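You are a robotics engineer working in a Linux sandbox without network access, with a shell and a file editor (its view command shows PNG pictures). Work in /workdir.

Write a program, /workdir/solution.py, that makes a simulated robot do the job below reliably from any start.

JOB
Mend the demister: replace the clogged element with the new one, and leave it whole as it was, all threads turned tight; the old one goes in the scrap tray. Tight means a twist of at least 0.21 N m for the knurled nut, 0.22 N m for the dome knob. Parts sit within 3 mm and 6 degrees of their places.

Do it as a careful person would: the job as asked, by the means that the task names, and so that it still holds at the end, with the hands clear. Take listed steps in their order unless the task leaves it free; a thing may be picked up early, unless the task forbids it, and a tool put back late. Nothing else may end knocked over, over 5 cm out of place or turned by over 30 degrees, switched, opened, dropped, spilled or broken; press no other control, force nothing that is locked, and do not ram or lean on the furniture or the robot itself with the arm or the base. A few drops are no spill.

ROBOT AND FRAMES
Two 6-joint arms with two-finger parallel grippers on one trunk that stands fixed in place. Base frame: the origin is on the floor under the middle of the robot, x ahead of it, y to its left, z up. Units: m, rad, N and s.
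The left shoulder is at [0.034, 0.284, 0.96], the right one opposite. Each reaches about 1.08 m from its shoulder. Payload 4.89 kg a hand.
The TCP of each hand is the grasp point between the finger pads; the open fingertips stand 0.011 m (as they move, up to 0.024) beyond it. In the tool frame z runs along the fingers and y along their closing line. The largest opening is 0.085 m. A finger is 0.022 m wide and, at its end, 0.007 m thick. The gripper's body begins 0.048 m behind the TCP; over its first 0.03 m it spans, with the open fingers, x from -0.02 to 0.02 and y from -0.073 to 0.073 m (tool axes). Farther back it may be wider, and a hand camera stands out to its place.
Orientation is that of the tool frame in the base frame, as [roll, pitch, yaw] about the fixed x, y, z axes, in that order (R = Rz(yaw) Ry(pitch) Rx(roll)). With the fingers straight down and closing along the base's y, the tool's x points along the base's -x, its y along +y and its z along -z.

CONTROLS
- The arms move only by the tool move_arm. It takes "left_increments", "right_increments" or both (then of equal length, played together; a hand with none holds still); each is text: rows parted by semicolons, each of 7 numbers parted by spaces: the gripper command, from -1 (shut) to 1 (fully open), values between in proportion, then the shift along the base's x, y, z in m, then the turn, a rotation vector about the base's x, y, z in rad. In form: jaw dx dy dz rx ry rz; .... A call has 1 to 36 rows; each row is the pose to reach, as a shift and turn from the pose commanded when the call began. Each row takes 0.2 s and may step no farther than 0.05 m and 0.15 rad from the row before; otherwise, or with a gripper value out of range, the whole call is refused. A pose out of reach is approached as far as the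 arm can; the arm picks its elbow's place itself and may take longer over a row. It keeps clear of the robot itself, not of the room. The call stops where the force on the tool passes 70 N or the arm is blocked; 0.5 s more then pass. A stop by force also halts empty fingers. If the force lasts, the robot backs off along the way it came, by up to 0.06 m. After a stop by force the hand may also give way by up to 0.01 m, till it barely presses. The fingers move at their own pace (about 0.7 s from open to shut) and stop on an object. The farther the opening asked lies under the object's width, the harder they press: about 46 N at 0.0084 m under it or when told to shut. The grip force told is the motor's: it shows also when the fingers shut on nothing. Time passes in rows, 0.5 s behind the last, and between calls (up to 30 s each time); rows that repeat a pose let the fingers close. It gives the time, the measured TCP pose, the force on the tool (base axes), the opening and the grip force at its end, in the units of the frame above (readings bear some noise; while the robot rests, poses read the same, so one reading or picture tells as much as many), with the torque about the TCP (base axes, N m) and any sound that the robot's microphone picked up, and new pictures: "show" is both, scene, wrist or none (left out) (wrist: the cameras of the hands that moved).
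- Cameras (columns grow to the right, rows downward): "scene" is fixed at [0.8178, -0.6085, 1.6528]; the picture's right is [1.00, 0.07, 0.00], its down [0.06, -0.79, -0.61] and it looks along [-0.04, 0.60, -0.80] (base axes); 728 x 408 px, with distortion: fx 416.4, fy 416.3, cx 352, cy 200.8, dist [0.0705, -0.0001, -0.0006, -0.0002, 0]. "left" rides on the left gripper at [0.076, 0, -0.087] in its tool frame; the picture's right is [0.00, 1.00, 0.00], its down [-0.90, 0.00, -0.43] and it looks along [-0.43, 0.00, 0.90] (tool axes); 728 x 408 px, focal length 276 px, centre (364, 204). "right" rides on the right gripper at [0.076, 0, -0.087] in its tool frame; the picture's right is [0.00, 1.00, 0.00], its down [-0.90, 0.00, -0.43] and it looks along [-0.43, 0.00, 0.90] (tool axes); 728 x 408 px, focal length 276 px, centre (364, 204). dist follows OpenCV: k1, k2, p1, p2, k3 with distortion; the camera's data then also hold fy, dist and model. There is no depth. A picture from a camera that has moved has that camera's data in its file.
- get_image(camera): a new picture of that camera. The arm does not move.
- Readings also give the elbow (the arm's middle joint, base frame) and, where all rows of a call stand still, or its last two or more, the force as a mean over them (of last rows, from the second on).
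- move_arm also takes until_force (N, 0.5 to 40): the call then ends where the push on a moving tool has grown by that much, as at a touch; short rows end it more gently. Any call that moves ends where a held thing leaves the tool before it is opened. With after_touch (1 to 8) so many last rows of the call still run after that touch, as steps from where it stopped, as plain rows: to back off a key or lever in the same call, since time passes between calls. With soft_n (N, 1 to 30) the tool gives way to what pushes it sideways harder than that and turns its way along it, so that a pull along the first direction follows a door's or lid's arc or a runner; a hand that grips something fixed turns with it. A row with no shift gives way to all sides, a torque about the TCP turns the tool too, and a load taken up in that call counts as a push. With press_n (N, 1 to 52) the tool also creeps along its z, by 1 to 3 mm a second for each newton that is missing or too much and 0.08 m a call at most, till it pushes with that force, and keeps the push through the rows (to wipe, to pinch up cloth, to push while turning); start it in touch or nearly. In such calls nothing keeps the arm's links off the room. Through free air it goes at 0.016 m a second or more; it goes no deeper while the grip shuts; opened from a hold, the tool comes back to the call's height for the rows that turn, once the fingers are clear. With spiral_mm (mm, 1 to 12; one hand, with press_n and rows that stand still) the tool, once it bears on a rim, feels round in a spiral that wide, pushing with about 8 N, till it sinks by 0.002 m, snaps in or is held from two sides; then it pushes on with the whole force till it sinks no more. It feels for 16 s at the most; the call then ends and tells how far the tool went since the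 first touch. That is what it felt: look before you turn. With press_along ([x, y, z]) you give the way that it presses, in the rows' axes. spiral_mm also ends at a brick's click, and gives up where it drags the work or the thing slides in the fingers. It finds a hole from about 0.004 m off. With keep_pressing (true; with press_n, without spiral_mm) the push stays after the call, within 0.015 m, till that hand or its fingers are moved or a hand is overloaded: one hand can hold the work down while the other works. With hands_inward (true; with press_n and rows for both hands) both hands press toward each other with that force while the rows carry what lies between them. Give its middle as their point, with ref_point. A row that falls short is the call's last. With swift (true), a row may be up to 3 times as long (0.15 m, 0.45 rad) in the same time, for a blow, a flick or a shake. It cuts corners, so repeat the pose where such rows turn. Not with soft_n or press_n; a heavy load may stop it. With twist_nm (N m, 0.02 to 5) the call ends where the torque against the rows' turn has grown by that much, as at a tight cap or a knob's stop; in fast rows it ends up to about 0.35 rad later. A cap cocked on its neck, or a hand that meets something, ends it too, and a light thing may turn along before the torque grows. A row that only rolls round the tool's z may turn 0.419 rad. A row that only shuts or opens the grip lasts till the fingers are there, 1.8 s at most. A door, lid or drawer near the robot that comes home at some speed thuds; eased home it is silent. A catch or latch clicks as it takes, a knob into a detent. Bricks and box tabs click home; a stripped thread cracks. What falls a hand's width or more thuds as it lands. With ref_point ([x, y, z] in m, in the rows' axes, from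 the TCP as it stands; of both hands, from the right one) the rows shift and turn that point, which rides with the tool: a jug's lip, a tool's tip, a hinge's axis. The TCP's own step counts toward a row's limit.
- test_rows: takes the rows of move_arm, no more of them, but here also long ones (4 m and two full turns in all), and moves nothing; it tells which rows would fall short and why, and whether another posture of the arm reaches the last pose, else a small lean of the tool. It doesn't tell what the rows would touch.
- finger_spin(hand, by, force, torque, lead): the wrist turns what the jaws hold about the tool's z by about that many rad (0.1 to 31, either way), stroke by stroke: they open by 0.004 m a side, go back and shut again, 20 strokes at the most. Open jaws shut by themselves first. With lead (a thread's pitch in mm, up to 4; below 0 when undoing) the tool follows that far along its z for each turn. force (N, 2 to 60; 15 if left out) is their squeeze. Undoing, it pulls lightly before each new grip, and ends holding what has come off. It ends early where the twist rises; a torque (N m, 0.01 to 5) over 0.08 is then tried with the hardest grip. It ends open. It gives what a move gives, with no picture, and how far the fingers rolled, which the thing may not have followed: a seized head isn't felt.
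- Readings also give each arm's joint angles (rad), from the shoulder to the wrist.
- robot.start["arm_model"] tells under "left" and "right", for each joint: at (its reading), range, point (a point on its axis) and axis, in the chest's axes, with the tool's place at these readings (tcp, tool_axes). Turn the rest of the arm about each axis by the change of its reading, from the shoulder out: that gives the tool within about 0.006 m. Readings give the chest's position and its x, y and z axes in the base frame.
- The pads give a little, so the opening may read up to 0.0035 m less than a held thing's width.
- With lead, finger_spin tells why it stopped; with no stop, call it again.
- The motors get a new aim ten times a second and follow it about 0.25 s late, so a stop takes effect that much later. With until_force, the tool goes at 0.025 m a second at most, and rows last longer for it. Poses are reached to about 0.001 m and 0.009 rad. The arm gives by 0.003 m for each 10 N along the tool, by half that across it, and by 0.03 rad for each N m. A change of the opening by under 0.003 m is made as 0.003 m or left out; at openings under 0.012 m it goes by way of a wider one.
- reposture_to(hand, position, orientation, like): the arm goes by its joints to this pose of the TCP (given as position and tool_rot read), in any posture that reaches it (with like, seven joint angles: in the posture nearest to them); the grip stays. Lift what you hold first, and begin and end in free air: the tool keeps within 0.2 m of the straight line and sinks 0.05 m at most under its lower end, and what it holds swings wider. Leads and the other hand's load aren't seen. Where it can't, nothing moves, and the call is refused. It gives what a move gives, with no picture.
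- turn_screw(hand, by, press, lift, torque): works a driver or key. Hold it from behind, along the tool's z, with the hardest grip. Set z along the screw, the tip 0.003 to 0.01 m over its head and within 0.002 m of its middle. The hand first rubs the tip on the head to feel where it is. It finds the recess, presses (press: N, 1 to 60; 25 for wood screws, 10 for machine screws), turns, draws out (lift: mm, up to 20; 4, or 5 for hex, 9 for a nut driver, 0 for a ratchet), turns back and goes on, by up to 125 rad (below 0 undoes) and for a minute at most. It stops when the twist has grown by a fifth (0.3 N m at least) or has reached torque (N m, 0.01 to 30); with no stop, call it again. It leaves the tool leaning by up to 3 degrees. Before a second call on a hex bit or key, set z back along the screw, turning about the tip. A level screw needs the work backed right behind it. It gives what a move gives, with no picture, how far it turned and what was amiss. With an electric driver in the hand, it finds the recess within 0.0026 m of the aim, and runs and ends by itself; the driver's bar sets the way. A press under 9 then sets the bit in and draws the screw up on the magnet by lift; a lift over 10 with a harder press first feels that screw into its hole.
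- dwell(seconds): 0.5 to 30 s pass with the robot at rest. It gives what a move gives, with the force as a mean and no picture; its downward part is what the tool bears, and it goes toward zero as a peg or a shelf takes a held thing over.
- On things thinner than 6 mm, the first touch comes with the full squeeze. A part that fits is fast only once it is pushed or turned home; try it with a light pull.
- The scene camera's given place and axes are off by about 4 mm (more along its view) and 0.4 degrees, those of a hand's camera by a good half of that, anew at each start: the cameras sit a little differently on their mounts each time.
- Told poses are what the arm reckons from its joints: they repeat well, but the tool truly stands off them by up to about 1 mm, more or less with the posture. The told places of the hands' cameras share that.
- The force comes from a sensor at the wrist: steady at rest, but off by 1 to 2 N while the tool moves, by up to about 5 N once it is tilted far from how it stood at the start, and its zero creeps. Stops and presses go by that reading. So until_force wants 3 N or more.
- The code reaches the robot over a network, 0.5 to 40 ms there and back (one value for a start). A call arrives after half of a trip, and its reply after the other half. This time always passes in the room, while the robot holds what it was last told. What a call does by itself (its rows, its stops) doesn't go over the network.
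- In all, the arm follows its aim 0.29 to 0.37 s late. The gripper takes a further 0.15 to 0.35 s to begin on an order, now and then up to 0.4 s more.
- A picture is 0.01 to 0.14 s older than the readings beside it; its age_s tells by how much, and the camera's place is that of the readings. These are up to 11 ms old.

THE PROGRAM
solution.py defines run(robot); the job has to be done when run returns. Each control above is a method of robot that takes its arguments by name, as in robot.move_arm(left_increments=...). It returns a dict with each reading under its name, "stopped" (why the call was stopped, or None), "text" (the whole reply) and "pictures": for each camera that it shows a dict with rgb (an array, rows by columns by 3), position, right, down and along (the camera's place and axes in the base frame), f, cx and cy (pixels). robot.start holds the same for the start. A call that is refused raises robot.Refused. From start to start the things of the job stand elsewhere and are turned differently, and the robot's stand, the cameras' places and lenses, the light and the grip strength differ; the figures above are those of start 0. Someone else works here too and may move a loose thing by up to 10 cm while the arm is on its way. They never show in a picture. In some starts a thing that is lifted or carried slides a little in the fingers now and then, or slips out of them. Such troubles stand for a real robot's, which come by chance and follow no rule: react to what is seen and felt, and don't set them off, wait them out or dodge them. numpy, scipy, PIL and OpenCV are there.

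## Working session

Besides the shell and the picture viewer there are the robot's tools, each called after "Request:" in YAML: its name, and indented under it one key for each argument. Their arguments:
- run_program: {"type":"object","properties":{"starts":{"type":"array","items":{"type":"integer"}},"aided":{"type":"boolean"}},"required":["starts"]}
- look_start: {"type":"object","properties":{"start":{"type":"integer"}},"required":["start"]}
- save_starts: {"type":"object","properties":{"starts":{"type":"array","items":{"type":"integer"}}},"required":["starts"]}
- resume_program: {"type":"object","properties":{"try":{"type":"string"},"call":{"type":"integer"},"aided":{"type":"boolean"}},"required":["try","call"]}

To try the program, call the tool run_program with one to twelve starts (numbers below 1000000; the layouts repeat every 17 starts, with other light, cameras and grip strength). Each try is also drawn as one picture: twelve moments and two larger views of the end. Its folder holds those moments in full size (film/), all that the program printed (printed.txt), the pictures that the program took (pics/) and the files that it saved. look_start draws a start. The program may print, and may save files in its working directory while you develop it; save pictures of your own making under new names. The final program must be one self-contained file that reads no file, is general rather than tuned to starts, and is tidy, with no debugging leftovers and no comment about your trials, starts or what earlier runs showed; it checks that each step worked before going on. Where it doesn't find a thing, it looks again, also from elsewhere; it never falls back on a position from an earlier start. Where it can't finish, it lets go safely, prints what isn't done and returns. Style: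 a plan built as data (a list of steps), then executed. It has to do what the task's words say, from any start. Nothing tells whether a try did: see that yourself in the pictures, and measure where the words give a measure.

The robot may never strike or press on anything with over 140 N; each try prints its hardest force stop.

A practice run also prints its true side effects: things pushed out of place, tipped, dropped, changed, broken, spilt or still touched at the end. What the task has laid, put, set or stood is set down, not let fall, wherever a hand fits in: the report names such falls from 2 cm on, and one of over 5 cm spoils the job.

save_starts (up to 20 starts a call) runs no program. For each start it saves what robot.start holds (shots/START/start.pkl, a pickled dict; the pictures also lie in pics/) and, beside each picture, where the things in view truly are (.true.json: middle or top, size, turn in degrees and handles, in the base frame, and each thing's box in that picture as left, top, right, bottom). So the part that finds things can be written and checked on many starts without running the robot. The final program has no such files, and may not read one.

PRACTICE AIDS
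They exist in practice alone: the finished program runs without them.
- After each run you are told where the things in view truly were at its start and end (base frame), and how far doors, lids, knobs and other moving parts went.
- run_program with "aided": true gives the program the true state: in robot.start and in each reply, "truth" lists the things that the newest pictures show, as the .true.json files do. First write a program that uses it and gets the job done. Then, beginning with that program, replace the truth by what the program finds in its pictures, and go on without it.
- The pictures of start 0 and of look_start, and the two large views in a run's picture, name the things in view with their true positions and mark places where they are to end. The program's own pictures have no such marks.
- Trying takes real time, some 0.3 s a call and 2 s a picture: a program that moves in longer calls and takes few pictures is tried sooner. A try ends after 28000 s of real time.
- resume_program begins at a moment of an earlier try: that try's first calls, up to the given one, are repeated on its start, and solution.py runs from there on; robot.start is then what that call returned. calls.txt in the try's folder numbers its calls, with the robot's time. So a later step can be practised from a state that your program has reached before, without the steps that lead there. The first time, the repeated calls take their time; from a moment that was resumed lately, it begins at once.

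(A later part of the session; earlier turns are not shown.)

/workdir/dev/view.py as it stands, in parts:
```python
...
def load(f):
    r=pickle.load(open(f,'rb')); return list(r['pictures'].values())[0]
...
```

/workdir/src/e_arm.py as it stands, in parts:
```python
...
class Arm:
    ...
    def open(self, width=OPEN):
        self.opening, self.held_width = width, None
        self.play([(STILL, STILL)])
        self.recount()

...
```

View /workdir/pics/ends024.png

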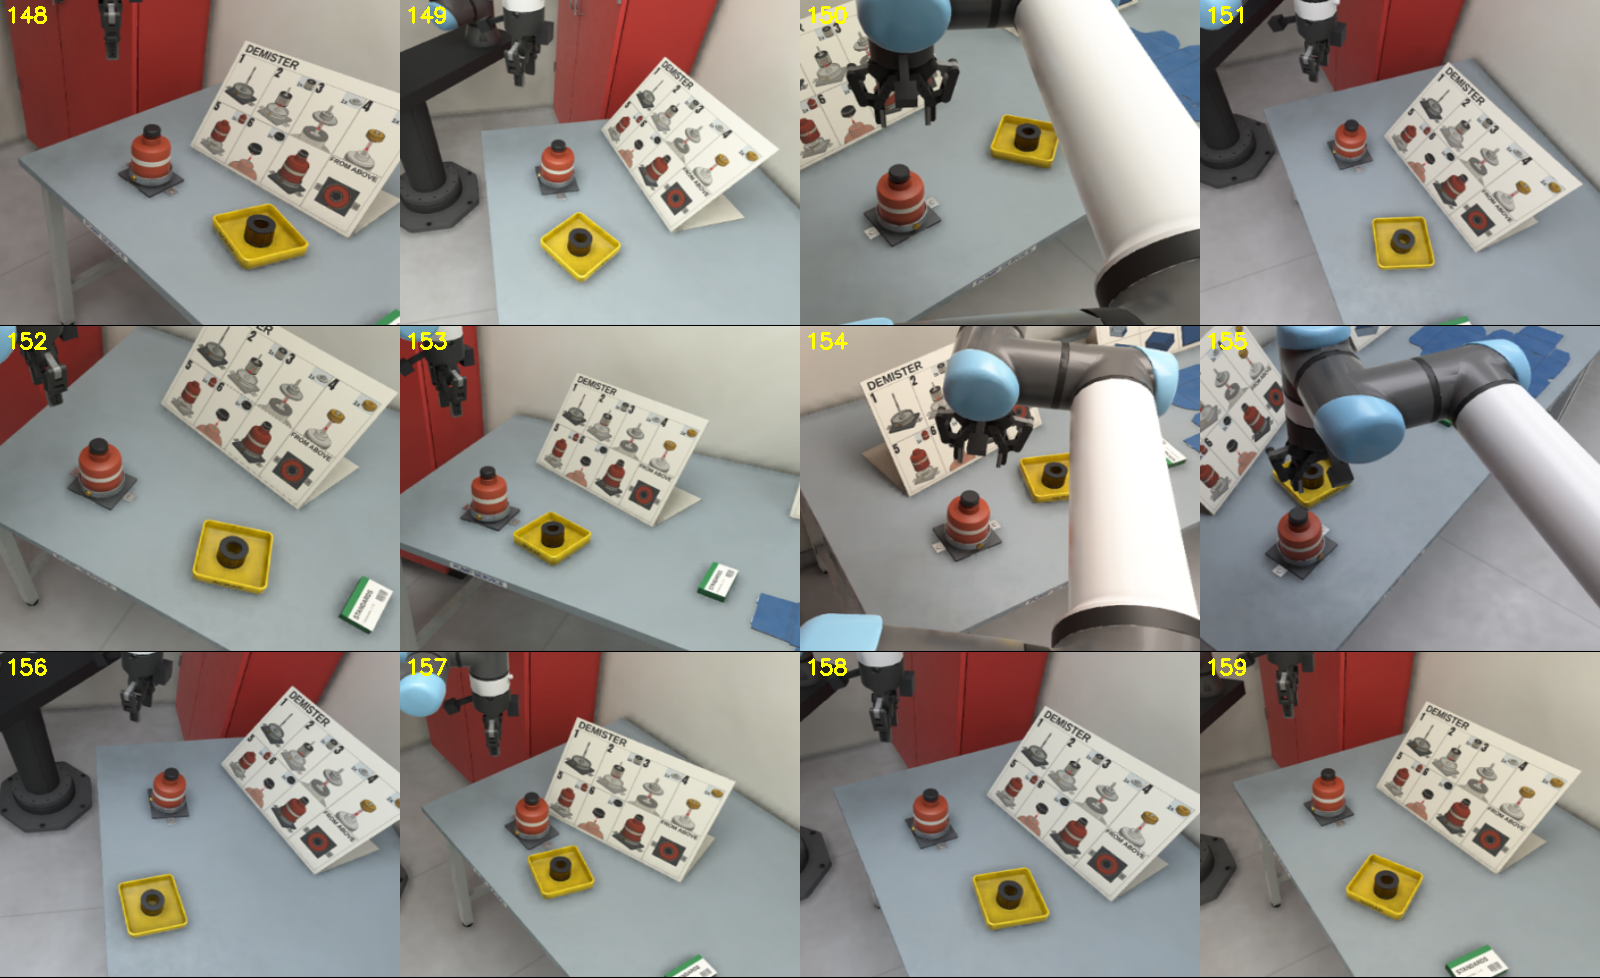

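Request:
run_program:
  starts: [160,161,162,163,164,165,166,167,168,169,170,171]
  aided: false

```text
start 160: the program ran to its end; ended at 709 s after 359 calls; force stops 0; side effects: none; picture: runs/025_start160/film.png
truly, at the start (base frame, m): element middle [0.698, -0.165, 0.762], turned -166.0 degrees; filter dome middle [0.799, -0.12, 0.818], turned -45.0 degrees; dome knob middle [0.799, -0.12, 0.878], turned -45.0 degrees; scrap tray top [0.918, -0.348, 0.744], turned -35.0 degrees; fire hose cabinet right door middle [0.569, 0.491, 1.1], turned to 0.0 degrees (shut 0.0, open 100.0)
truly, at the end (base frame, m): element middle [0.799, -0.12, 0.79], turned -159.0 degrees; filter dome middle [0.8, -0.119, 0.818], turned -45.0 degrees; dome knob middle [0.799, -0.12, 0.878], turned 11.0 degrees; clogged element middle [0.917, -0.348, 0.766], turned -67.0 degrees; scrap tray top [0.919, -0.348, 0.744], turned -35.0 degrees; fire hose cabinet right door middle [0.569, 0.491, 1.1], turned to 0.0 degrees (shut 0.0, open 100.0); demister leaflet middle [0.993, 0.018, 0.873], turned -65.0 degrees; scrap tray middle [0.919, -0.348, 0.755], turned -35.0 degrees
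truly, parts that move: fire hose cabinet right door turns from 0 (shut) to 100 (open) degrees: 0 at the start, 0 to 0 on the way, 0 at the end; blue mailer left inner wall turns from 90 (shut) to 0 (open) degrees: 0 at the start, 0 to 0 on the way, 0 at the end; blue mailer left wall top turns from 90 (shut) to 0 (open) degrees: 0 at the start, 0 to 0 on the way, 0 at the end
Done: draw the left arm back.
Done: find the demister.
Done: measure the demister.
Done: align the scene camera.
Done: find the new element.
Done: find the scrap tray and free room.
Done: unscrew the dome knob.
Done: lift the dome off.
Done: unscrew the knurled nut.
Done: lift the clamp plate off.
Done: put the clogged element in the scrap tray.
Done: fit the new element.
The clamp plate slipped out of the fingers; fetching it again.
Done: fit the clamp plate.
Done: screw the knurled nut tight.
Done: fit the dome.
Done: screw the dome knob tight.
Done: stand clear.

start 161: the program ran to its end; ended at 485 s after 257 calls; force stops 0; side effects: mf nut on the floor; picture: runs/025_start161/film.png
truly, at the start (base frame, m): element middle [0.699, -0.132, 0.762], turned 55.0 degrees; filter dome middle [0.799, -0.049, 0.818], turned -45.0 degrees; dome knob middle [0.799, -0.049, 0.878], turned -45.0 degrees; scrap tray top [0.951, -0.168, 0.744], turned 2.0 degrees; fire hose cabinet right door middle [0.568, 0.561, 1.1], turned to 0.0 degrees (shut 0.0, open 100.0)
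truly, at the end (base frame, m): element middle [0.798, -0.049, 0.79], turned 53.0 degrees; clamp plate middle [0.798, -0.05, 0.819], turned -29.0 degrees; filter dome middle [0.81, -0.2, 0.79], turned -52.0 degrees; knurled nut middle [0.341, 0.225, 0.015], turned -174.0 degrees; dome knob middle [0.669, 0.005, 0.75], turned 147.0 degrees; clogged element middle [0.95, -0.17, 0.766], turned -7.0 degrees; scrap tray top [0.951, -0.168, 0.744], turned 2.0 degrees; fire hose cabinet right door middle [0.568, 0.561, 1.1], turned to 0.0 degrees (shut 0.0, open 100.0)
truly, parts that move: fire hose cabinet right door turns from 0 (shut) to 100 (open) degrees: 0 at the start, 0 to 0 on the way, 0 at the end
Done: draw the left arm back.
Done: find the demister.
Done: measure the demister.
Done: align the scene camera.
Done: find the new element.
Done: find the scrap tray and free room.
Done: unscrew the dome knob.
Done: lift the dome off.
Done: unscrew the knurled nut.
Done: lift the clamp plate off.
Done: put the clogged element in the scrap tray.
Done: fit the new element.
Done: fit the clamp plate.
The knurled nut slipped out of the fingers; fetching it again.
Stopped: the knurled nut was not found. Not done: screw the knurled nut tight; fit the dome; screw the dome knob tight; stand clear.

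start 162: the program ran to its end; ended at 753 s after 349 calls; force stops 0; side effects: none; picture: runs/025_start162/film.png
truly, at the start (base frame, m): element middle [0.839, -0.303, 0.762], turned -105.0 degrees; filter dome middle [0.764, -0.156, 0.818], turned -45.0 degrees; dome knob middle [0.764, -0.156, 0.878], turned -45.0 degrees; scrap tray top [0.967, -0.386, 0.744], turned -29.0 degrees; fire hose cabinet right door middle [0.533, 0.455, 1.1], turned to 0.0 degrees (shut 0.0, open 100.0)
truly, at the end (base frame, m): element middle [0.764, -0.155, 0.79], turned -98.0 degrees; filter dome middle [0.764, -0.157, 0.818], turned -45.0 degrees; dome knob middle [0.764, -0.156, 0.878], turned 46.0 degrees; clogged element middle [0.966, -0.388, 0.766], turned -29.0 degrees; scrap tray top [0.967, -0.386, 0.744], turned -29.0 degrees; fire hose cabinet right door middle [0.533, 0.455, 1.1], turned to 0.0 degrees (shut 0.0, open 100.0)
truly, parts that move: fire hose cabinet right door turns from 0 (shut) to 100 (open) degrees: 0 at the start, 0 to 0 on the way, 0 at the end; blue mailer left inner wall turns from 90 (shut) to 0 (open) degrees: 0 at the start, 0 to 0 on the way, 0 at the end; blue mailer left wall top turns from 90 (shut) to 0 (open) degrees: 0 at the start, 0 to 0 on the way, 0 at the end; blue mailer left outer wall turns from 90 (shut) to 0 (open) degrees: -0 at the start, -0 to -0 on the way, -0 at the end; blue mailer left back ear turns from 90 (shut) to 0 (open) degrees: 0 at the start, 0 to 0 on the way, 0 at the end; blue mailer left front ear turns from 90 (shut) to 0 (open) degrees: -0 at the start, -0 to -0 on the way, -0 at the end
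Done: draw the left arm back.
Done: find the demister.
Done: measure the demister.
Done: align the scene camera.
Done: find the new element.
Done: find the scrap tray and free room.
Done: unscrew the dome knob.
Done: lift the dome off.
Done: unscrew the knurled nut.
Done: lift the clamp plate off.
Done: put the clogged element in the scrap tray.
Done: fit the new element.
Done: fit the clamp plate.
Done: screw the knurled nut tight.
Done: fit the dome.
Done: screw the dome knob tight.
Done: stand clear.

start 163: the program ran to its end; ended at 747 s after 355 calls; force stops 0; side effects: none; picture: runs/025_start163/film.png
truly, at the start (base frame, m): element middle [0.829, -0.29, 0.762], turned 121.0 degrees; filter dome middle [0.834, -0.085, 0.818], turned -45.0 degrees; dome knob middle [0.834, -0.085, 0.878], turned -45.0 degrees; scrap tray top [0.974, -0.232, 0.744], turned 139.0 degrees
truly, at the end (base frame, m): element middle [0.834, -0.085, 0.79], turned 136.0 degrees; filter dome middle [0.833, -0.084, 0.818], turned -44.0 degrees; dome knob middle [0.834, -0.085, 0.878], turned -15.0 degrees; clogged element middle [0.973, -0.233, 0.766], turned -29.0 degrees; scrap tray top [0.974, -0.232, 0.744], turned 139.0 degrees; scrap tray middle [0.974, -0.232, 0.755], turned 139.0 degrees; fire hose cabinet right door middle [0.604, 0.526, 1.1], turned to 0.0 degrees (shut 0.0, open 100.0)
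truly, parts that move: fire hose cabinet right door turns from 0 (shut) to 100 (open) degrees: 0 at the start, 0 to 0 on the way, 0 at the end
Done: draw the left arm back.
Done: find the demister.
Done: measure the demister.
Done: align the scene camera.
Done: find the new element.
Done: find the scrap tray and free room.
Done: unscrew the dome knob.
Done: lift the dome off.
Done: unscrew the knurled nut.
Done: lift the clamp plate off.
Done: put the clogged element in the scrap tray.
Done: fit the new element.
Done: fit the clamp plate.
Done: screw the knurled nut tight.
Done: fit the dome.
Done: screw the dome knob tight.
Done: stand clear.

start 164: the program ran to its end; ended at 706 s after 345 calls; force stops 0; side effects: none; picture: runs/025_start164/film.png
truly, at the start (base frame, m): element middle [0.681, -0.291, 0.762], turned 56.0 degrees; filter dome middle [0.764, -0.226, 0.818], turned -45.0 degrees; dome knob middle [0.764, -0.226, 0.878], turned -45.0 degrees; scrap tray top [0.867, -0.434, 0.744], turned -108.0 degrees; fire hose cabinet right door middle [0.533, 0.385, 1.1], turned to 0.0 degrees (shut 0.0, open 100.0)
truly, at the end (base frame, m): element middle [0.763, -0.227, 0.79], turned 41.0 degrees; filter dome middle [0.763, -0.226, 0.818], turned -45.0 degrees; dome knob middle [0.764, -0.226, 0.878], turned 40.0 degrees; clogged element middle [0.868, -0.436, 0.766], turned -31.0 degrees; scrap tray top [0.867, -0.434, 0.744], turned -108.0 degrees; fire hose cabinet right door middle [0.533, 0.385, 1.1], turned to 0.0 degrees (shut 0.0, open 100.0); demister leaflet middle [0.958, -0.092, 0.873], turned -59.0 degrees; scrap tray middle [0.867, -0.434, 0.755], turned -108.0 degrees
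truly, parts that move: fire hose cabinet right door turns from 0 (shut) to 100 (open) degrees: 0 at the start, 0 to 0 on the way, 0 at the end; blue mailer left inner wall turns from 90 (shut) to 0 (open) degrees: 0 at the start, 0 to 0 on the way, 0 at the end
Done: draw the left arm back.
Done: find the demister.
Done: measure the demister.
Done: align the scene camera.
Done: find the new element.
Done: find the scrap tray and free room.
Done: unscrew the dome knob.
Done: lift the dome off.
Done: unscrew the knurled nut.
Done: lift the clamp plate off.
Done: put the clogged element in the scrap tray.
Done: fit the new element.
Done: fit the clamp plate.
Done: screw the knurled nut tight.
Done: fit the dome.
Done: screw the dome knob tight.
Done: stand clear.

start 165: the program ran to its end; ended at 691 s after 343 calls; force stops 0; side effects: none; picture: runs/025_start165/film.png
truly, at the start (base frame, m): element middle [0.678, -0.164, 0.762], turned 49.0 degrees; filter dome middle [0.799, -0.12, 0.818], turned -45.0 degrees; dome knob middle [0.799, -0.12, 0.878], turned -45.0 degrees; scrap tray top [1.014, -0.297, 0.744], turned -64.0 degrees; fire hose cabinet right door middle [0.568, 0.491, 1.1], turned to 0.0 degrees (shut 0.0, open 100.0)
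truly, at the end (base frame, m): element middle [0.8, -0.12, 0.79], turned 50.0 degrees; filter dome middle [0.8, -0.12, 0.818], turned -45.0 degrees; dome knob middle [0.799, -0.12, 0.878], turned 9.0 degrees; clogged element middle [1.015, -0.3, 0.766], turned -67.0 degrees; scrap tray top [1.014, -0.297, 0.744], turned -64.0 degrees; fire hose cabinet right door middle [0.568, 0.491, 1.1], turned to 0.0 degrees (shut 0.0, open 100.0)
truly, parts that move: fire hose cabinet right door turns from 0 (shut) to 100 (open) degrees: 0 at the start, 0 to 0 on the way, 0 at the end; blue mailer left inner wall turns from 90 (shut) to 0 (open) degrees: 0 at the start, 0 to 0 on the way, 0 at the end
Done: draw the left arm back.
Done: find the demister.
Done: measure the demister.
Done: align the scene camera.
Done: find the new element.
Done: find the scrap tray and free room.
Done: unscrew the dome knob.
Done: lift the dome off.
Done: unscrew the knurled nut.
Done: lift the clamp plate off.
Done: put the clogged element in the scrap tray.
Done: fit the new element.
Done: fit the clamp plate.
Done: screw the knurled nut tight.
Done: fit the dome.
Done: screw the dome knob tight.
Done: stand clear.

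start 166: the program ran to its end; ended at 433 s after 230 calls; force stops 0; side effects: mf plate on the floor; picture: runs/025_start166/film.png
truly, at the start (base frame, m): element middle [0.896, -0.037, 0.762], turned -156.0 degrees; filter dome middle [0.764, -0.085, 0.818], turned -45.0 degrees; dome knob middle [0.764, -0.085, 0.878], turned -45.0 degrees; scrap tray top [0.929, -0.245, 0.744], turned 77.0 degrees; fire hose cabinet right door middle [0.533, 0.526, 1.1], turned to 0.0 degrees (shut 0.0, open 100.0)
truly, at the end (base frame, m): element middle [0.764, -0.086, 0.79], turned -170.0 degrees; clamp plate middle [0.537, -0.445, 0.007], turned 87.0 degrees; filter dome middle [0.693, 0.064, 0.79], turned -30.0 degrees; knurled nut middle [0.798, -0.22, 0.747], turned -170.0 degrees; dome knob middle [0.633, -0.03, 0.75], turned 150.0 degrees; clogged element middle [0.927, -0.245, 0.766], turned -14.0 degrees; scrap tray top [0.929, -0.245, 0.744], turned 77.0 degrees; fire hose cabinet right door middle [0.533, 0.526, 1.1], turned to 0.0 degrees (shut 0.0, open 100.0)
truly, parts that move: fire hose cabinet right door turns from 0 (shut) to 100 (open) degrees: 0 at the start, 0 to 0 on the way, 0 at the end; blue mailer left inner wall turns from 90 (shut) to 0 (open) degrees: 0 at the start, 0 to 0 on the way, 0 at the end
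Done: draw the left arm back.
Done: find the demister.
Done: measure the demister.
Done: align the scene camera.
Done: find the new element.
Done: find the scrap tray and free room.
Done: unscrew the dome knob.
Done: lift the dome off.
Done: unscrew the knurled nut.
Done: lift the clamp plate off.
Done: put the clogged element in the scrap tray.
Done: fit the new element.
The clamp plate slipped out of the fingers; fetching it again.
Stopped: the clamp plate was not found. Not done: fit the clamp plate; screw the knurled nut tight; fit the dome; screw the dome knob tight; stand clear.

start 167: the program ran to its end; ended at 715 s after 345 calls; force stops 0; side effects: none; picture: runs/025_start167/film.png
truly, at the start (base frame, m): element middle [0.737, -0.256, 0.762], turned -48.0 degrees; filter dome middle [0.764, -0.085, 0.818], turned -45.0 degrees; dome knob middle [0.764, -0.085, 0.878], turned -45.0 degrees; scrap tray top [1.016, -0.3, 0.744], turned -8.0 degrees; fire hose cabinet right door middle [0.533, 0.526, 1.1], turned to 0.0 degrees (shut 0.0, open 100.0)
truly, at the end (base frame, m): element middle [0.764, -0.085, 0.79], turned -33.0 degrees; filter dome middle [0.765, -0.085, 0.818], turned -45.0 degrees; dome knob middle [0.764, -0.085, 0.878], turned -5.0 degrees; clogged element middle [1.013, -0.298, 0.766], turned -1.0 degrees; scrap tray top [1.016, -0.3, 0.744], turned -8.0 degrees; fire hose cabinet right door middle [0.533, 0.526, 1.1], turned to 0.0 degrees (shut 0.0, open 100.0)
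truly, parts that move: fire hose cabinet right door turns from 0 (shut) to 100 (open) degrees: 0 at the start, 0 to 0 on the way, 0 at the end; blue mailer left inner wall turns from 90 (shut) to 0 (open) degrees: 0 at the start, 0 to 0 on the way, 0 at the end; blue mailer left wall top turns from 90 (shut) to 0 (open) degrees: 0 at the start, 0 to 0 on the way, 0 at the end; blue mailer left outer wall turns from 90 (shut) to 0 (open) degrees: -0 at the start, -0 to -0 on the way, -0 at the end; blue mailer left back ear turns from 90 (shut) to 0 (open) degrees: 0 at the start, 0 to 0 on the way, 0 at the end; blue mailer left front ear turns from 90 (shut) to 0 (open) degrees: -0 at the start, -0 to -0 on the way, -0 at the end
Done: draw the left arm back.
Done: find the demister.
Done: measure the demister.
Done: align the scene camera.
Done: find the new element.
Done: find the scrap tray and free room.
Done: unscrew the dome knob.
Done: lift the dome off.
Done: unscrew the knurled nut.
Done: lift the clamp plate off.
Done: put the clogged element in the scrap tray.
Done: fit the new element.
Done: fit the clamp plate.
Done: screw the knurled nut tight.
Done: fit the dome.
Done: screw the dome knob tight.
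Done: stand clear.

start 168: the program ran to its end; ended at 400 s after 213 calls; force stops 0; side effects: none; picture: runs/025_start168/film.png
truly, at the start (base frame, m): element middle [0.811, -0.348, 0.762], turned -167.0 degrees; filter dome middle [0.728, -0.191, 0.818], turned -45.0 degrees; dome knob middle [0.728, -0.191, 0.878], turned -45.0 degrees; scrap tray top [0.958, -0.411, 0.744], turned -62.0 degrees; fire hose cabinet right door middle [0.498, 0.42, 1.1], turned to 0.0 degrees (shut 0.0, open 100.0)
truly, at the end (base frame, m): element middle [0.811, -0.348, 0.762], turned -167.0 degrees; clamp plate middle [0.638, -0.052, 0.747], turned -67.0 degrees; filter dome middle [0.569, -0.141, 0.79], turned -38.0 degrees; knurled nut middle [0.844, -0.266, 0.747], turned 127.0 degrees; dome knob middle [0.728, -0.045, 0.75], turned 164.0 degrees; clogged element middle [0.718, -0.336, 0.762], turned -92.0 degrees; scrap tray top [0.958, -0.411, 0.744], turned -62.0 degrees; fire hose cabinet right door middle [0.498, 0.42, 1.1], turned to 0.0 degrees (shut 0.0, open 100.0); scrap tray middle [0.958, -0.411, 0.755], turned -62.0 degrees; demister leaflet middle [1.02, -0.15, 0.873], turned -39.0 degrees
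truly, parts that move: fire hose cabinet right door turns from 0 (shut) to 100 (open) degrees: 0 at the start, 0 to 0 on the way, 0 at the end; blue mailer left inner wall turns from 90 (shut) to 0 (open) degrees: 0 at the start, 0 to 0 on the way, 0 at the end; blue mailer left wall top turns from 90 (shut) to 0 (open) degrees: 0 at the start, 0 to 0 on the way, 0 at the end; blue mailer left outer wall turns from 90 (shut) to 0 (open) degrees: -0 at the start, -0 to -0 on the way, -0 at the end; blue mailer left back ear turns from 90 (shut) to 0 (open) degrees: 0 at the start, 0 to 0 on the way, 0 at the end
Done: draw the left arm back.
Done: find the demister.
Done: measure the demister.
Done: align the scene camera.
Done: find the new element.
Done: find the scrap tray and free room.
Done: unscrew the dome knob.
Done: lift the dome off.
Done: unscrew the knurled nut.
Done: lift the clamp plate off.
The clogged element slipped out of the fingers; fetching it again.
Stopped: the clogged element could not be set in the tray. Not done: put the clogged element in the scrap tray; fit the new element; fit the clamp plate; screw the knurled nut tight; fit the dome; screw the dome knob tight; stand clear.

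start 169: the program ran to its end; ended at 712 s after 344 calls; force stops 0; side effects: none; picture: runs/025_start169/film.png
truly, at the start (base frame, m): element middle [0.83, -0.208, 0.762], turned 17.0 degrees; filter dome middle [0.799, -0.05, 0.818], turned -45.0 degrees; dome knob middle [0.799, -0.05, 0.878], turned -45.0 degrees; scrap tray top [0.999, -0.286, 0.744], turned -27.0 degrees; fire hose cabinet right door middle [0.569, 0.561, 1.1], turned to 0.0 degrees (shut 0.0, open 100.0)
truly, at the end (base frame, m): element middle [0.799, -0.049, 0.79], turned 23.0 degrees; filter dome middle [0.799, -0.049, 0.818], turned -38.0 degrees; dome knob middle [0.799, -0.05, 0.878], turned -5.0 degrees; clogged element middle [1.003, -0.285, 0.766], turned -65.0 degrees; scrap tray top [1.0, -0.286, 0.744], turned -27.0 degrees; fire hose cabinet right door middle [0.569, 0.561, 1.1], turned to 0.0 degrees (shut 0.0, open 100.0)
truly, parts that move: fire hose cabinet right door turns from 0 (shut) to 100 (open) degrees: 0 at the start, 0 to 0 on the way, 0 at the end; blue mailer left inner wall turns from 90 (shut) to 0 (open) degrees: 0 at the start, 0 to 0 on the way, 0 at the end; blue mailer left wall top turns from 90 (shut) to 0 (open) degrees: 0 at the start, 0 to 0 on the way, 0 at the end; blue mailer left outer wall turns from 90 (shut) to 0 (open) degrees: -0 at the start, -0 to -0 on the way, -0 at the end; blue mailer left back ear turns from 90 (shut) to 0 (open) degrees: 0 at the start, 0 to 0 on the way, 0 at the end; blue mailer left front ear turns from 90 (shut) to 0 (open) degrees: -0 at the start, -0 to -0 on the way, -0 at the end
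Done: draw the left arm back.
Done: find the demister.
Done: measure the demister.
Done: align the scene camera.
Done: find the new element.
Done: find the scrap tray and free room.
Done: unscrew the dome knob.
Done: lift the dome off.
Done: unscrew the knurled nut.
Done: lift the clamp plate off.
Done: put the clogged element in the scrap tray.
Done: fit the new element.
Done: fit the clamp plate.
Done: screw the knurled nut tight.
Done: fit the dome.
Done: screw the dome knob tight.
Done: stand clear.

start 170: the program ran to its end; ended at 745 s after 351 calls; force stops 0; side effects: none; picture: runs/025_start170/film.png
truly, at the start (base frame, m): element middle [0.864, -0.068, 0.762], turned 41.0 degrees; filter dome middle [0.764, -0.085, 0.818], turned -45.0 degrees; dome knob middle [0.764, -0.085, 0.878], turned -45.0 degrees; scrap tray top [0.874, -0.232, 0.744], turned -60.0 degrees; fire hose cabinet right door middle [0.533, 0.526, 1.1], turned to 0.0 degrees (shut 0.0, open 100.0)
truly, at the end (base frame, m): element middle [0.763, -0.085, 0.79], turned 22.0 degrees; filter dome middle [0.763, -0.084, 0.818], turned -45.0 degrees; dome knob middle [0.764, -0.085, 0.878], turned -5.0 degrees; clogged element middle [0.873, -0.233, 0.766], turned -97.0 degrees; scrap tray top [0.874, -0.232, 0.744], turned -60.0 degrees; fire hose cabinet right door middle [0.533, 0.526, 1.1], turned to 0.0 degrees (shut 0.0, open 100.0); scrap tray middle [0.874, -0.232, 0.755], turned -60.0 degrees
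truly, parts that move: fire hose cabinet right door turns from 0 (shut) to 100 (open) degrees: 0 at the start, 0 to 0 on the way, 0 at the end
Done: draw the left arm back.
Done: find the demister.
Done: measure the demister.
Done: align the scene camera.
Done: find the new element.
Done: find the scrap tray and free room.
Done: unscrew the dome knob.
Done: lift the dome off.
Done: unscrew the knurled nut.
Done: lift the clamp plate off.
Done: put the clogged element in the scrap tray.
Done: fit the new element.
Done: fit the clamp plate.
Done: screw the knurled nut tight.
Done: fit the dome.
Done: screw the dome knob tight.
Done: stand clear.

start 171: the program ran to its end; ended at 718 s after 350 calls; force stops 0; side effects: none; picture: runs/025_start171/film.png
truly, at the start (base frame, m): element middle [0.742, -0.385, 0.762], turned -164.0 degrees; filter dome middle [0.728, -0.191, 0.818], turned -45.0 degrees; dome knob middle [0.728, -0.191, 0.878], turned -45.0 degrees; scrap tray top [0.947, -0.336, 0.744], turned -63.0 degrees; fire hose cabinet right door middle [0.498, 0.42, 1.1], turned to 0.0 degrees (shut 0.0, open 100.0)
truly, at the end (base frame, m): element middle [0.728, -0.191, 0.79], turned -148.0 degrees; filter dome middle [0.727, -0.191, 0.818], turned -41.0 degrees; dome knob middle [0.728, -0.191, 0.878], turned 59.0 degrees; clogged element middle [0.947, -0.335, 0.766], turned -89.0 degrees; scrap tray top [0.947, -0.336, 0.744], turned -63.0 degrees; fire hose cabinet right door middle [0.498, 0.42, 1.1], turned to 0.0 degrees (shut 0.0, open 100.0)
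truly, parts that move: fire hose cabinet right door turns from 0 (shut) to 100 (open) degrees: 0 at the start, 0 to 0 on the way, 0 at the end; blue mailer left inner wall turns from 90 (shut) to 0 (open) degrees: 0 at the start, 0 to 0 on the way, 0 at the end
Done: draw the left arm back.
Done: find the demister.
Done: measure the demister.
Done: align the scene camera.
Done: find the new element.
Done: find the scrap tray and free room.
Done: unscrew the dome knob.
Done: lift the dome off.
Done: unscrew the knurled nut.
Done: lift the clamp plate off.
Done: put the clogged element in the scrap tray.
Done: fit the new element.
Done: fit the clamp plate.
Done: screw the knurled nut tight.
Done: fit the dome.
Done: screw the dome knob tight.
Done: stand clear.
```

```bash
cd /workdir; cat > dev/pl.py <<'E'
import sys,glob,json,os
d='runs/'+sys.argv[1]; n=int(sys.argv[2])
fs=sorted(glob.glob(d+'/pics/*.json'))
print(len(fs), json.load(open(fs[-1])).keys())
for f in fs[-n:]:
    j=json.load(open(f)); print(os.path.basename(f),[round(v,3) for v in j.get('position',[])],[round(v,2) for v in j.get('along',[])])
E
python dev/pl.py 025_start168 40; tail -62 runs/025_start168/calls.txt | tr '\n' ';'
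```

```text
54 dict_keys(['position', 'right', 'down', 'along', 'f', 'cx', 'cy', 'age_s'])
091_right.json [0.774, -0.105, 0.879] [-0.26, 0.34, -0.9]
095_right.json [0.774, -0.105, 0.904] [-0.26, 0.34, -0.9]
099_right.json [0.765, -0.255, 1.01] [-0.21, 0.37, -0.9]
101_right.json [0.765, -0.255, 0.96] [-0.21, 0.37, -0.9]
106_right.json [0.765, -0.255, 1.091] [-0.21, 0.37, -0.9]
108_right.json [0.614, -0.199, 1.091] [-0.26, 0.34, -0.9]
110_right.json [0.613, -0.2, 0.957] [-0.26, 0.34, -0.9]
115_right.json [0.614, -0.2, 0.982] [-0.26, 0.34, -0.9]
118_right.json [0.72, -0.264, 0.989] [0.04, 0.42, -0.9]
120_right.json [0.72, -0.265, 0.94] [0.04, 0.42, -0.9]
174_right.json [0.803, -0.199, 1.014] [-0.43, 0.04, -0.9]
176_right.json [0.862, -0.339, 1.014] [-0.11, 0.42, -0.9]
178_right.json [0.862, -0.339, 0.879] [-0.11, 0.42, -0.9]
183_right.json [0.863, -0.339, 0.903] [-0.11, 0.42, -0.9]
186_right.json [0.757, -0.259, 0.977] [-0.16, 0.4, -0.9]
188_right.json [0.756, -0.26, 0.927] [-0.16, 0.4, -0.9]
192_right.json [0.757, -0.26, 1.015] [-0.17, 0.4, -0.9]
194_right.json [0.638, -0.126, 1.015] [-0.0, 0.43, -0.9]
196_right.json [0.638, -0.126, 0.882] [-0.0, 0.43, -0.9]
200_right.json [0.638, -0.126, 0.905] [-0.0, 0.43, -0.9]
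204_right.json [0.741, -0.191, 0.968] [0.16, -0.02, -0.99]
206_right.json [0.741, -0.191, 0.918] [0.16, -0.02, -0.99]
210_right.json [0.741, -0.191, 0.993] [0.16, -0.02, -0.99]
212_right.json [0.775, -0.249, 1.015] [-0.26, 0.33, -0.9]
215_right.json [0.653, -0.201, 1.014] [0.43, 0.06, -0.9]
217_right.json [0.756, -0.12, 1.014] [-0.16, -0.4, -0.9]
221_right.json [0.74, -0.185, 0.969] [0.14, 0.06, -0.99]
223_right.json [0.74, -0.185, 0.918] [0.14, 0.06, -0.99]
226_right.json [0.74, -0.185, 1.05] [0.14, 0.06, -0.99]
231_right.json [0.967, -0.413, 1.05] [0.14, -0.06, -0.99]
232_scene.json [0.083, -0.153, 1.647] [0.71, -0.13, -0.69]
234_right.json [0.984, -0.405, 1.05] [0.15, -0.06, -0.99]
235_scene.json [0.083, -0.153, 1.647] [0.71, -0.13, -0.69]
237_right.json [0.968, -0.413, 1.051] [0.15, -0.06, -0.99]
238_scene.json [0.083, -0.153, 1.647] [0.71, -0.13, -0.69]
240_right.json [0.981, -0.407, 1.05] [0.15, -0.06, -0.99]
241_scene.json [0.083, -0.153, 1.647] [0.71, -0.13, -0.69]
243_right.json [0.731, -0.339, 1.05] [0.15, -0.04, -0.99]
245_right.json [0.731, -0.339, 0.915] [0.15, -0.04, -0.99]
249_right.json [0.73, -0.339, 0.941] [0.15, -0.04, -0.99]
152 292.0 s move_arm;153 292.0 s get_image;154 294.8 s move_arm;155 294.8 s get_image;156 296.4 s move_arm;157 300.6 s move_arm;158 300.6 s get_image;159 303.0 s move_arm;160 303.0 s get_image;161 304.7 s move_arm;162 304.7 s get_image;163 306.9 s move_arm;164 308.1 s move_arm;165 309.3 s move_arm;166 309.3 s get_image;167 313.8 s move_arm;168 317.3 s move_arm;169 317.3 s get_image;170 320.1 s move_arm;171 320.1 s get_image;172 322.3 s move_arm;173 325.8 s move_arm;174 327.4 s move_arm;175 327.5 s get_image;176 330.6 s move_arm;177 330.6 s get_image;178 335.3 s move_arm;179 335.3 s get_image;180 339.9 s move_arm;181 340.0 s get_image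;182 353.0 s move_arm;183 356.6 s move_arm;184 356.6 s get_image;185 359.3 s move_arm;186 359.3 s get_image;187 361.5 s move_arm;188 367.4 s move_arm;189 367.4 s get_image;190 372.6 s move_arm;191 377.7 s move_arm;192 381.7 s move_arm;193 381.7 s get_image;194 381.8 s get_image;195 383.7 s move_arm;196 383.7 s get_image;197 383.8 s get_image;198 385.7 s move_arm;199 385.7 s get_image;200 385.8 s get_image;201 387.7 s move_arm;202 387.7 s get_image;203 387.8 s get_image;204 391.1 s move_arm;205 391.1 s get_image;206 392.8 s move_arm;207 392.8 s get_image;208 394.8 s move_arm;209 396.1 s move_arm;210 397.3 s move_arm;211 397.3 s get_image;212 398.7 s move_arm;213 400.3 s move_arm;
```

View /workdir/runs/025_start168/film.png

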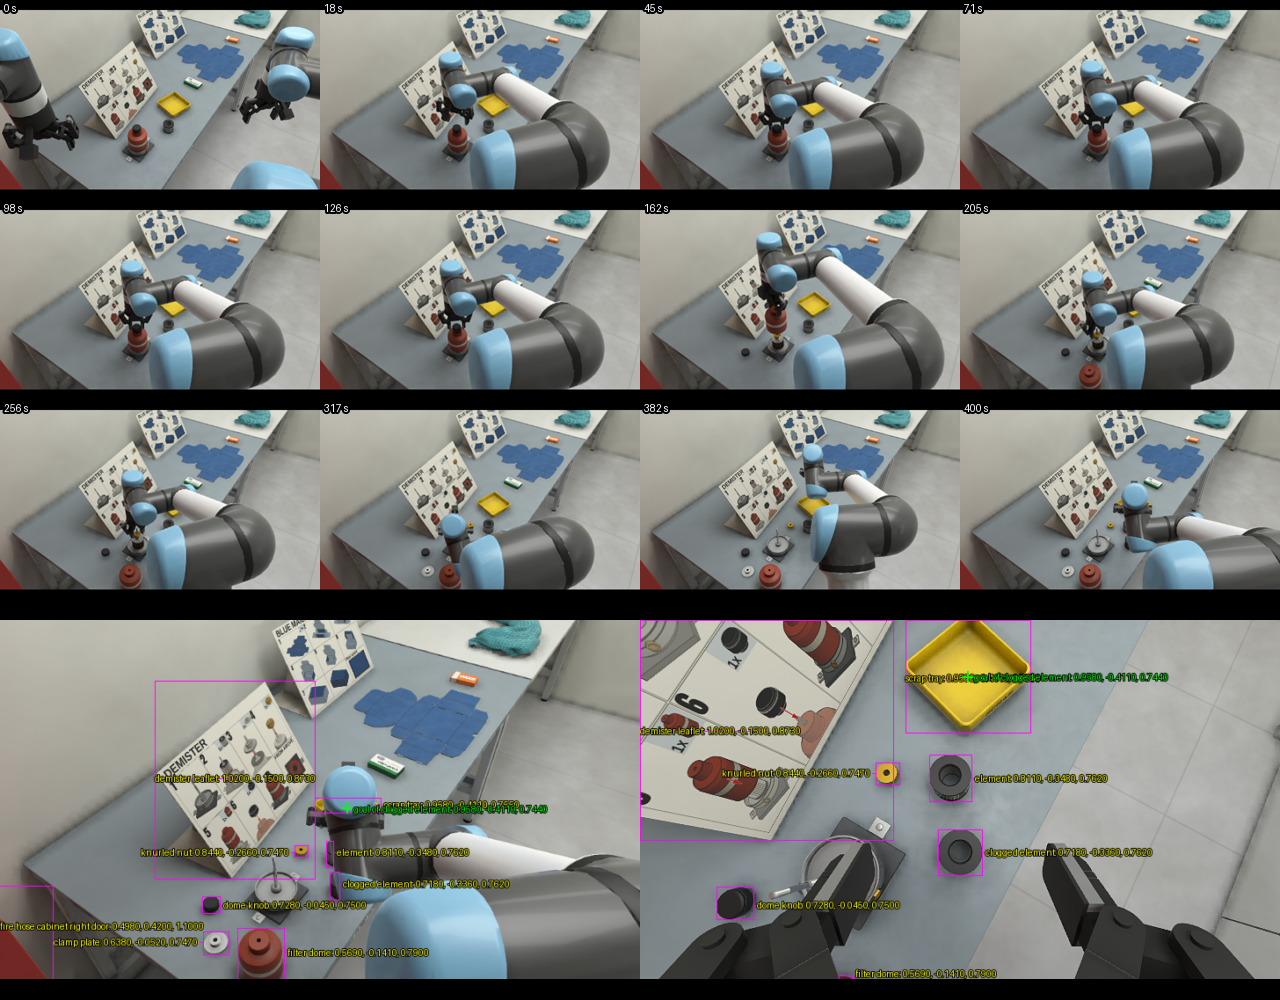

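```bash
cd /workdir; python - <<'E'
import cv2,numpy as np
d='runs/025_start168/pics/'
ims=[cv2.imread(d+n+'.png') for n in ('231_right','232_scene','234_right','235_scene')]
cv2.imwrite('pics/m.png',np.vstack([np.hstack(ims[:2]),np.hstack(ims[2:])]))
E
python dev/pl.py 025_start161 24;  python dev/pl.py 025_start166 24; sed -n 222,236p runs/025_start161/calls.txt | tr '\n' ';'; echo; sed -n 205,222p runs/025_start166/calls.txt | tr '\n' ';'
```

```text
63 dict_keys(['position', 'right', 'down', 'along', 'f', 'cx', 'cy', 'age_s'])
219_right.json [0.967, -0.155, 0.921] [0.07, 0.05, -1.0]
223_right.json [0.966, -0.155, 0.946] [0.07, 0.05, -1.0]
226_right.json [0.71, -0.123, 0.941] [0.14, 0.08, -0.99]
228_right.json [0.71, -0.125, 0.891] [0.14, 0.08, -0.99]
233_right.json [0.71, -0.124, 1.051] [0.14, 0.08, -0.99]
235_right.json [0.811, -0.043, 1.05] [0.14, 0.08, -0.99]
237_right.json [0.811, -0.043, 1.041] [0.14, 0.08, -0.99]
245_right.json [0.808, -0.042, 0.969] [0.15, 0.08, -0.99]
248_right.json [0.776, 0.131, 0.906] [-0.3, -0.3, -0.9]
250_right.json [0.776, 0.131, 0.856] [-0.3, -0.3, -0.9]
255_right.json [0.777, 0.132, 1.016] [-0.3, -0.3, -0.9]
258_right.json [0.86, -0.002, 1.016] [-0.34, -0.27, -0.9]
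260_right.json [0.86, -0.002, 1.005] [-0.34, -0.27, -0.9]
267_right.json [0.858, -0.002, 0.978] [-0.33, -0.26, -0.91]
271_right.json [0.642, 0.056, 0.904] [-0.3, -0.31, -0.9]
273_right.json [0.643, 0.057, 0.854] [-0.3, -0.31, -0.9]
277_right.json [0.642, 0.056, 0.999] [-0.3, -0.31, -0.9]
280_right.json [0.458, -0.08, 1.186] [0.39, 0.19, -0.9]
283_right.json [0.919, -0.226, 1.014] [-0.27, 0.34, -0.9]
285_right.json [0.797, -0.177, 1.014] [0.43, 0.06, -0.9]
287_right.json [0.9, -0.095, 1.014] [-0.16, -0.4, -0.9]
289_right.json [0.483, 0.015, 1.186] [0.25, -0.35, -0.9]
292_right.json [0.547, -0.12, 1.186] [-0.12, 0.42, -0.9]
296_right.json [0.568, 0.016, 1.186] [-0.23, -0.36, -0.9]
54 dict_keys(['position', 'right', 'down', 'along', 'f', 'cx', 'cy', 'age_s'])
195_right.json [0.839, -0.092, 1.016] [-0.43, 0.05, -0.9]
197_right.json [0.693, -0.146, 1.015] [-0.38, 0.22, -0.9]
199_right.json [0.694, -0.147, 0.88] [-0.38, 0.22, -0.9]
203_right.json [0.694, -0.147, 0.906] [-0.38, 0.22, -0.9]
207_right.json [0.776, -0.083, 0.969] [0.15, -0.0, -0.99]
209_right.json [0.777, -0.082, 0.919] [0.15, -0.0, -0.99]
213_right.json [0.777, -0.082, 1.05] [0.15, -0.0, -0.99]
218_right.json [0.94, -0.237, 1.05] [0.13, 0.08, -0.99]
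219_scene.json [0.984, -0.532, 1.646] [-0.33, 0.44, -0.84]
221_right.json [0.939, -0.238, 0.921] [0.13, 0.08, -0.99]
225_right.json [0.939, -0.237, 0.946] [0.13, 0.08, -0.99]
228_right.json [0.905, -0.025, 0.941] [0.1, 0.11, -0.99]
230_right.json [0.906, -0.025, 0.89] [0.1, 0.11, -0.99]
235_right.json [0.905, -0.025, 1.05] [0.11, 0.11, -0.99]
237_right.json [0.776, -0.078, 1.05] [0.14, 0.08, -0.99]
239_right.json [0.776, -0.078, 1.041] [0.14, 0.08, -0.99]
244_right.json [0.775, -0.078, 0.969] [0.14, 0.08, -0.99]
249_right.json [0.692, -0.071, 0.905] [-0.37, -0.21, -0.9]
251_right.json [0.693, -0.07, 0.855] [-0.37, -0.21, -0.9]
255_right.json [0.693, -0.07, 1.005] [-0.37, -0.21, -0.9]
259_right.json [0.484, -0.166, 1.186] [0.42, 0.11, -0.9]
261_right.json [0.525, -0.078, 1.186] [0.18, -0.39, -0.9]
264_right.json [0.565, -0.222, 1.186] [-0.04, 0.43, -0.9]
268_right.json [0.61, -0.092, 1.186] [-0.3, -0.31, -0.9]
222 403.2 s get_image;223 404.3 s move_arm;224 407.5 s move_arm;225 415.1 s move_arm;226 416.1 s move_arm;227 417.3 s move_arm;228 418.5 s move_arm;229 418.5 s get_image;230 421.1 s move_arm;231 426.1 s move_arm;232 426.2 s get_image;233 428.9 s move_arm;234 428.9 s get_image;235 431.0 s move_arm;236 432.8 s move_arm;
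205 382.7 s move_arm;206 383.9 s move_arm;207 384.0 s get_image;208 386.6 s move_arm;209 387.7 s move_arm;210 392.7 s move_arm;211 392.8 s get_image;212 395.5 s move_arm;213 395.6 s get_image;214 397.1 s move_arm;215 399.0 s move_arm;216 400.4 s move_arm;217 400.5 s get_image;218 406.5 s move_arm;219 408.1 s move_arm;220 408.2 s get_image;221 412.8 s move_arm;222 412.8 s get_image;
```

View /workdir/pics/m.png

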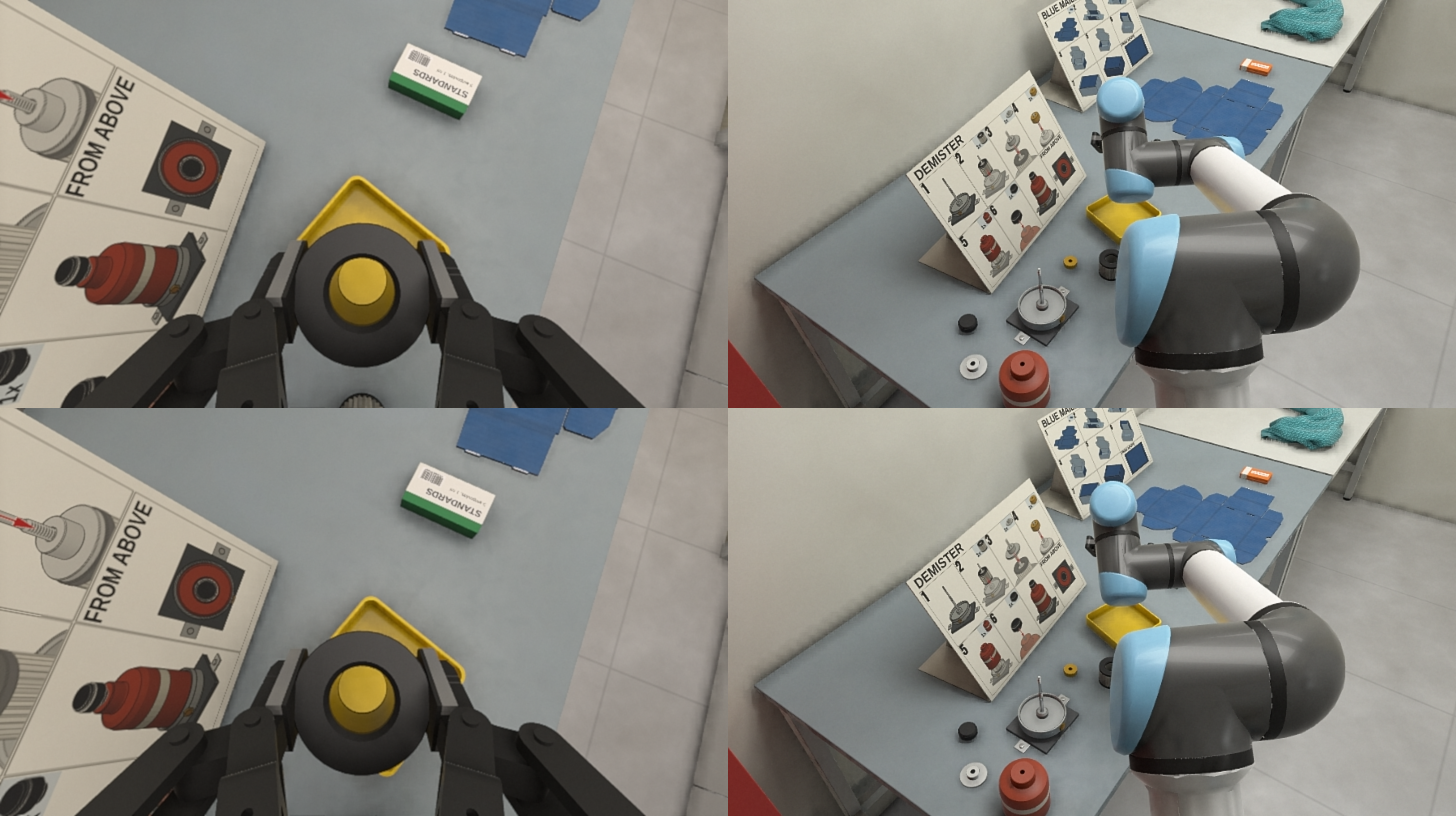

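```bash
cd /workdir; cat > dev/carry.py <<'E'
import sys,glob,re,collections,numpy as np
res=collections.defaultdict(list)
for d in sorted(glob.glob('runs/%s_*'%sys.argv[1])):
    step=None; last=None
    for l in open(d+'/log.txt'):
        if l.startswith('==== STEP'): step=' '.join(l.split()[3:-2])
        m=re.match(r'#(\d+) t(\d+) rt\d+ (\S+) .*p\[(.*?)\] q6 (\S+) .* g(\d+)',l)
        if m:
            cur=(int(m[2]),m[3],np.array(eval(m[4])),float(m[5]),int(m[6]))
            if ('travel<carry' in cur[1] or 'travel<lower_on' in cur[1]): res[step,d].append((cur[3]-last[3],np.linalg.norm((cur[2]-last[2])[:2])))
            last=cur
out=collections.defaultdict(list)
for (s,d),v in res.items(): out[s].append('%.1f/%.2f'%(sum(abs(a) for a,b in v),sum(b for a,b in v)))
for s,v in out.items(): print(s[:26].ljust(26),' '.join(v))
E
python dev/carry.py 019
```

```text
unscrew the dome knob      1.2/0.14 0.3/0.15 1.2/0.14 1.2/0.14 1.1/0.14 1.2/0.14 0.0/0.14 1.1/0.14 1.2/0.14 0.4/0.14 1.2/0.14 0.4/0.14
lift the dome off          0.1/0.16 1.5/0.17 0.0/0.23 0.1/0.16 0.0/0.16 0.0/0.18 0.0/0.18 0.1/0.16 0.1/0.15 0.0/0.17 0.1/0.16 0.0/0.17
unscrew the knurled nut    0.1/0.14 2.7/0.14 0.2/0.14 0.7/0.14 0.0/0.22 0.3/0.14 0.0/0.14 0.2/0.14 0.0/0.14 0.3/0.14 0.7/0.14 1.0/0.14
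lift the clamp plate off   0.6/0.14 0.4/0.17 4.7/0.14 1.4/0.13 5.7/0.13 3.5/0.14 0.0/0.20 0.6/0.13 0.0/0.22 0.0/0.14 0.1/0.14 0.5/0.18
put the clogged element in 0.1/0.21 5.5/0.40 1.0/0.20 5.8/0.42 5.8/0.30 5.7/0.40 5.4/0.42 5.9/0.36 5.3/0.32 5.6/0.42 5.8/0.32 5.3/0.34
fit the new element        0.3/0.10 0.0/0.20 0.5/0.13 0.6/0.14 0.1/0.13 0.0/0.12 0.8/0.11 0.1/0.11 0.1/0.13 0.1/0.16 0.0/0.20 0.4/0.10
fit the clamp plate        0.0/0.13 0.0/0.17 0.0/0.13 0.0/0.13 0.0/0.13 0.0/0.14 0.0/0.21 0.0/0.13 0.0/0.22 0.0/0.14 0.0/0.13 0.0/0.18
screw the knurled nut tigh 5.8/0.13 0.0/0.14 4.9/0.14 5.7/0.14 2.3/0.22 3.9/0.14 5.8/0.14 5.2/0.13 5.6/0.14 5.6/0.14 5.8/0.14 4.3/0.14
fit the dome               0.0/0.16 0.0/0.17 0.0/0.23 0.1/0.16 0.0/0.16 0.0/0.18 0.0/0.18 0.0/0.21 0.0/0.15 0.0/0.17 0.1/0.16 0.0/0.17
screw the dome knob tight  4.1/0.14 4.0/0.14 4.1/0.14 4.1/0.14 4.5/0.14 4.2/0.14 4.5/0.14 1.1/0.14 1.2/0.14 4.3/0.14 4.6/0.14 4.4/0.14
```

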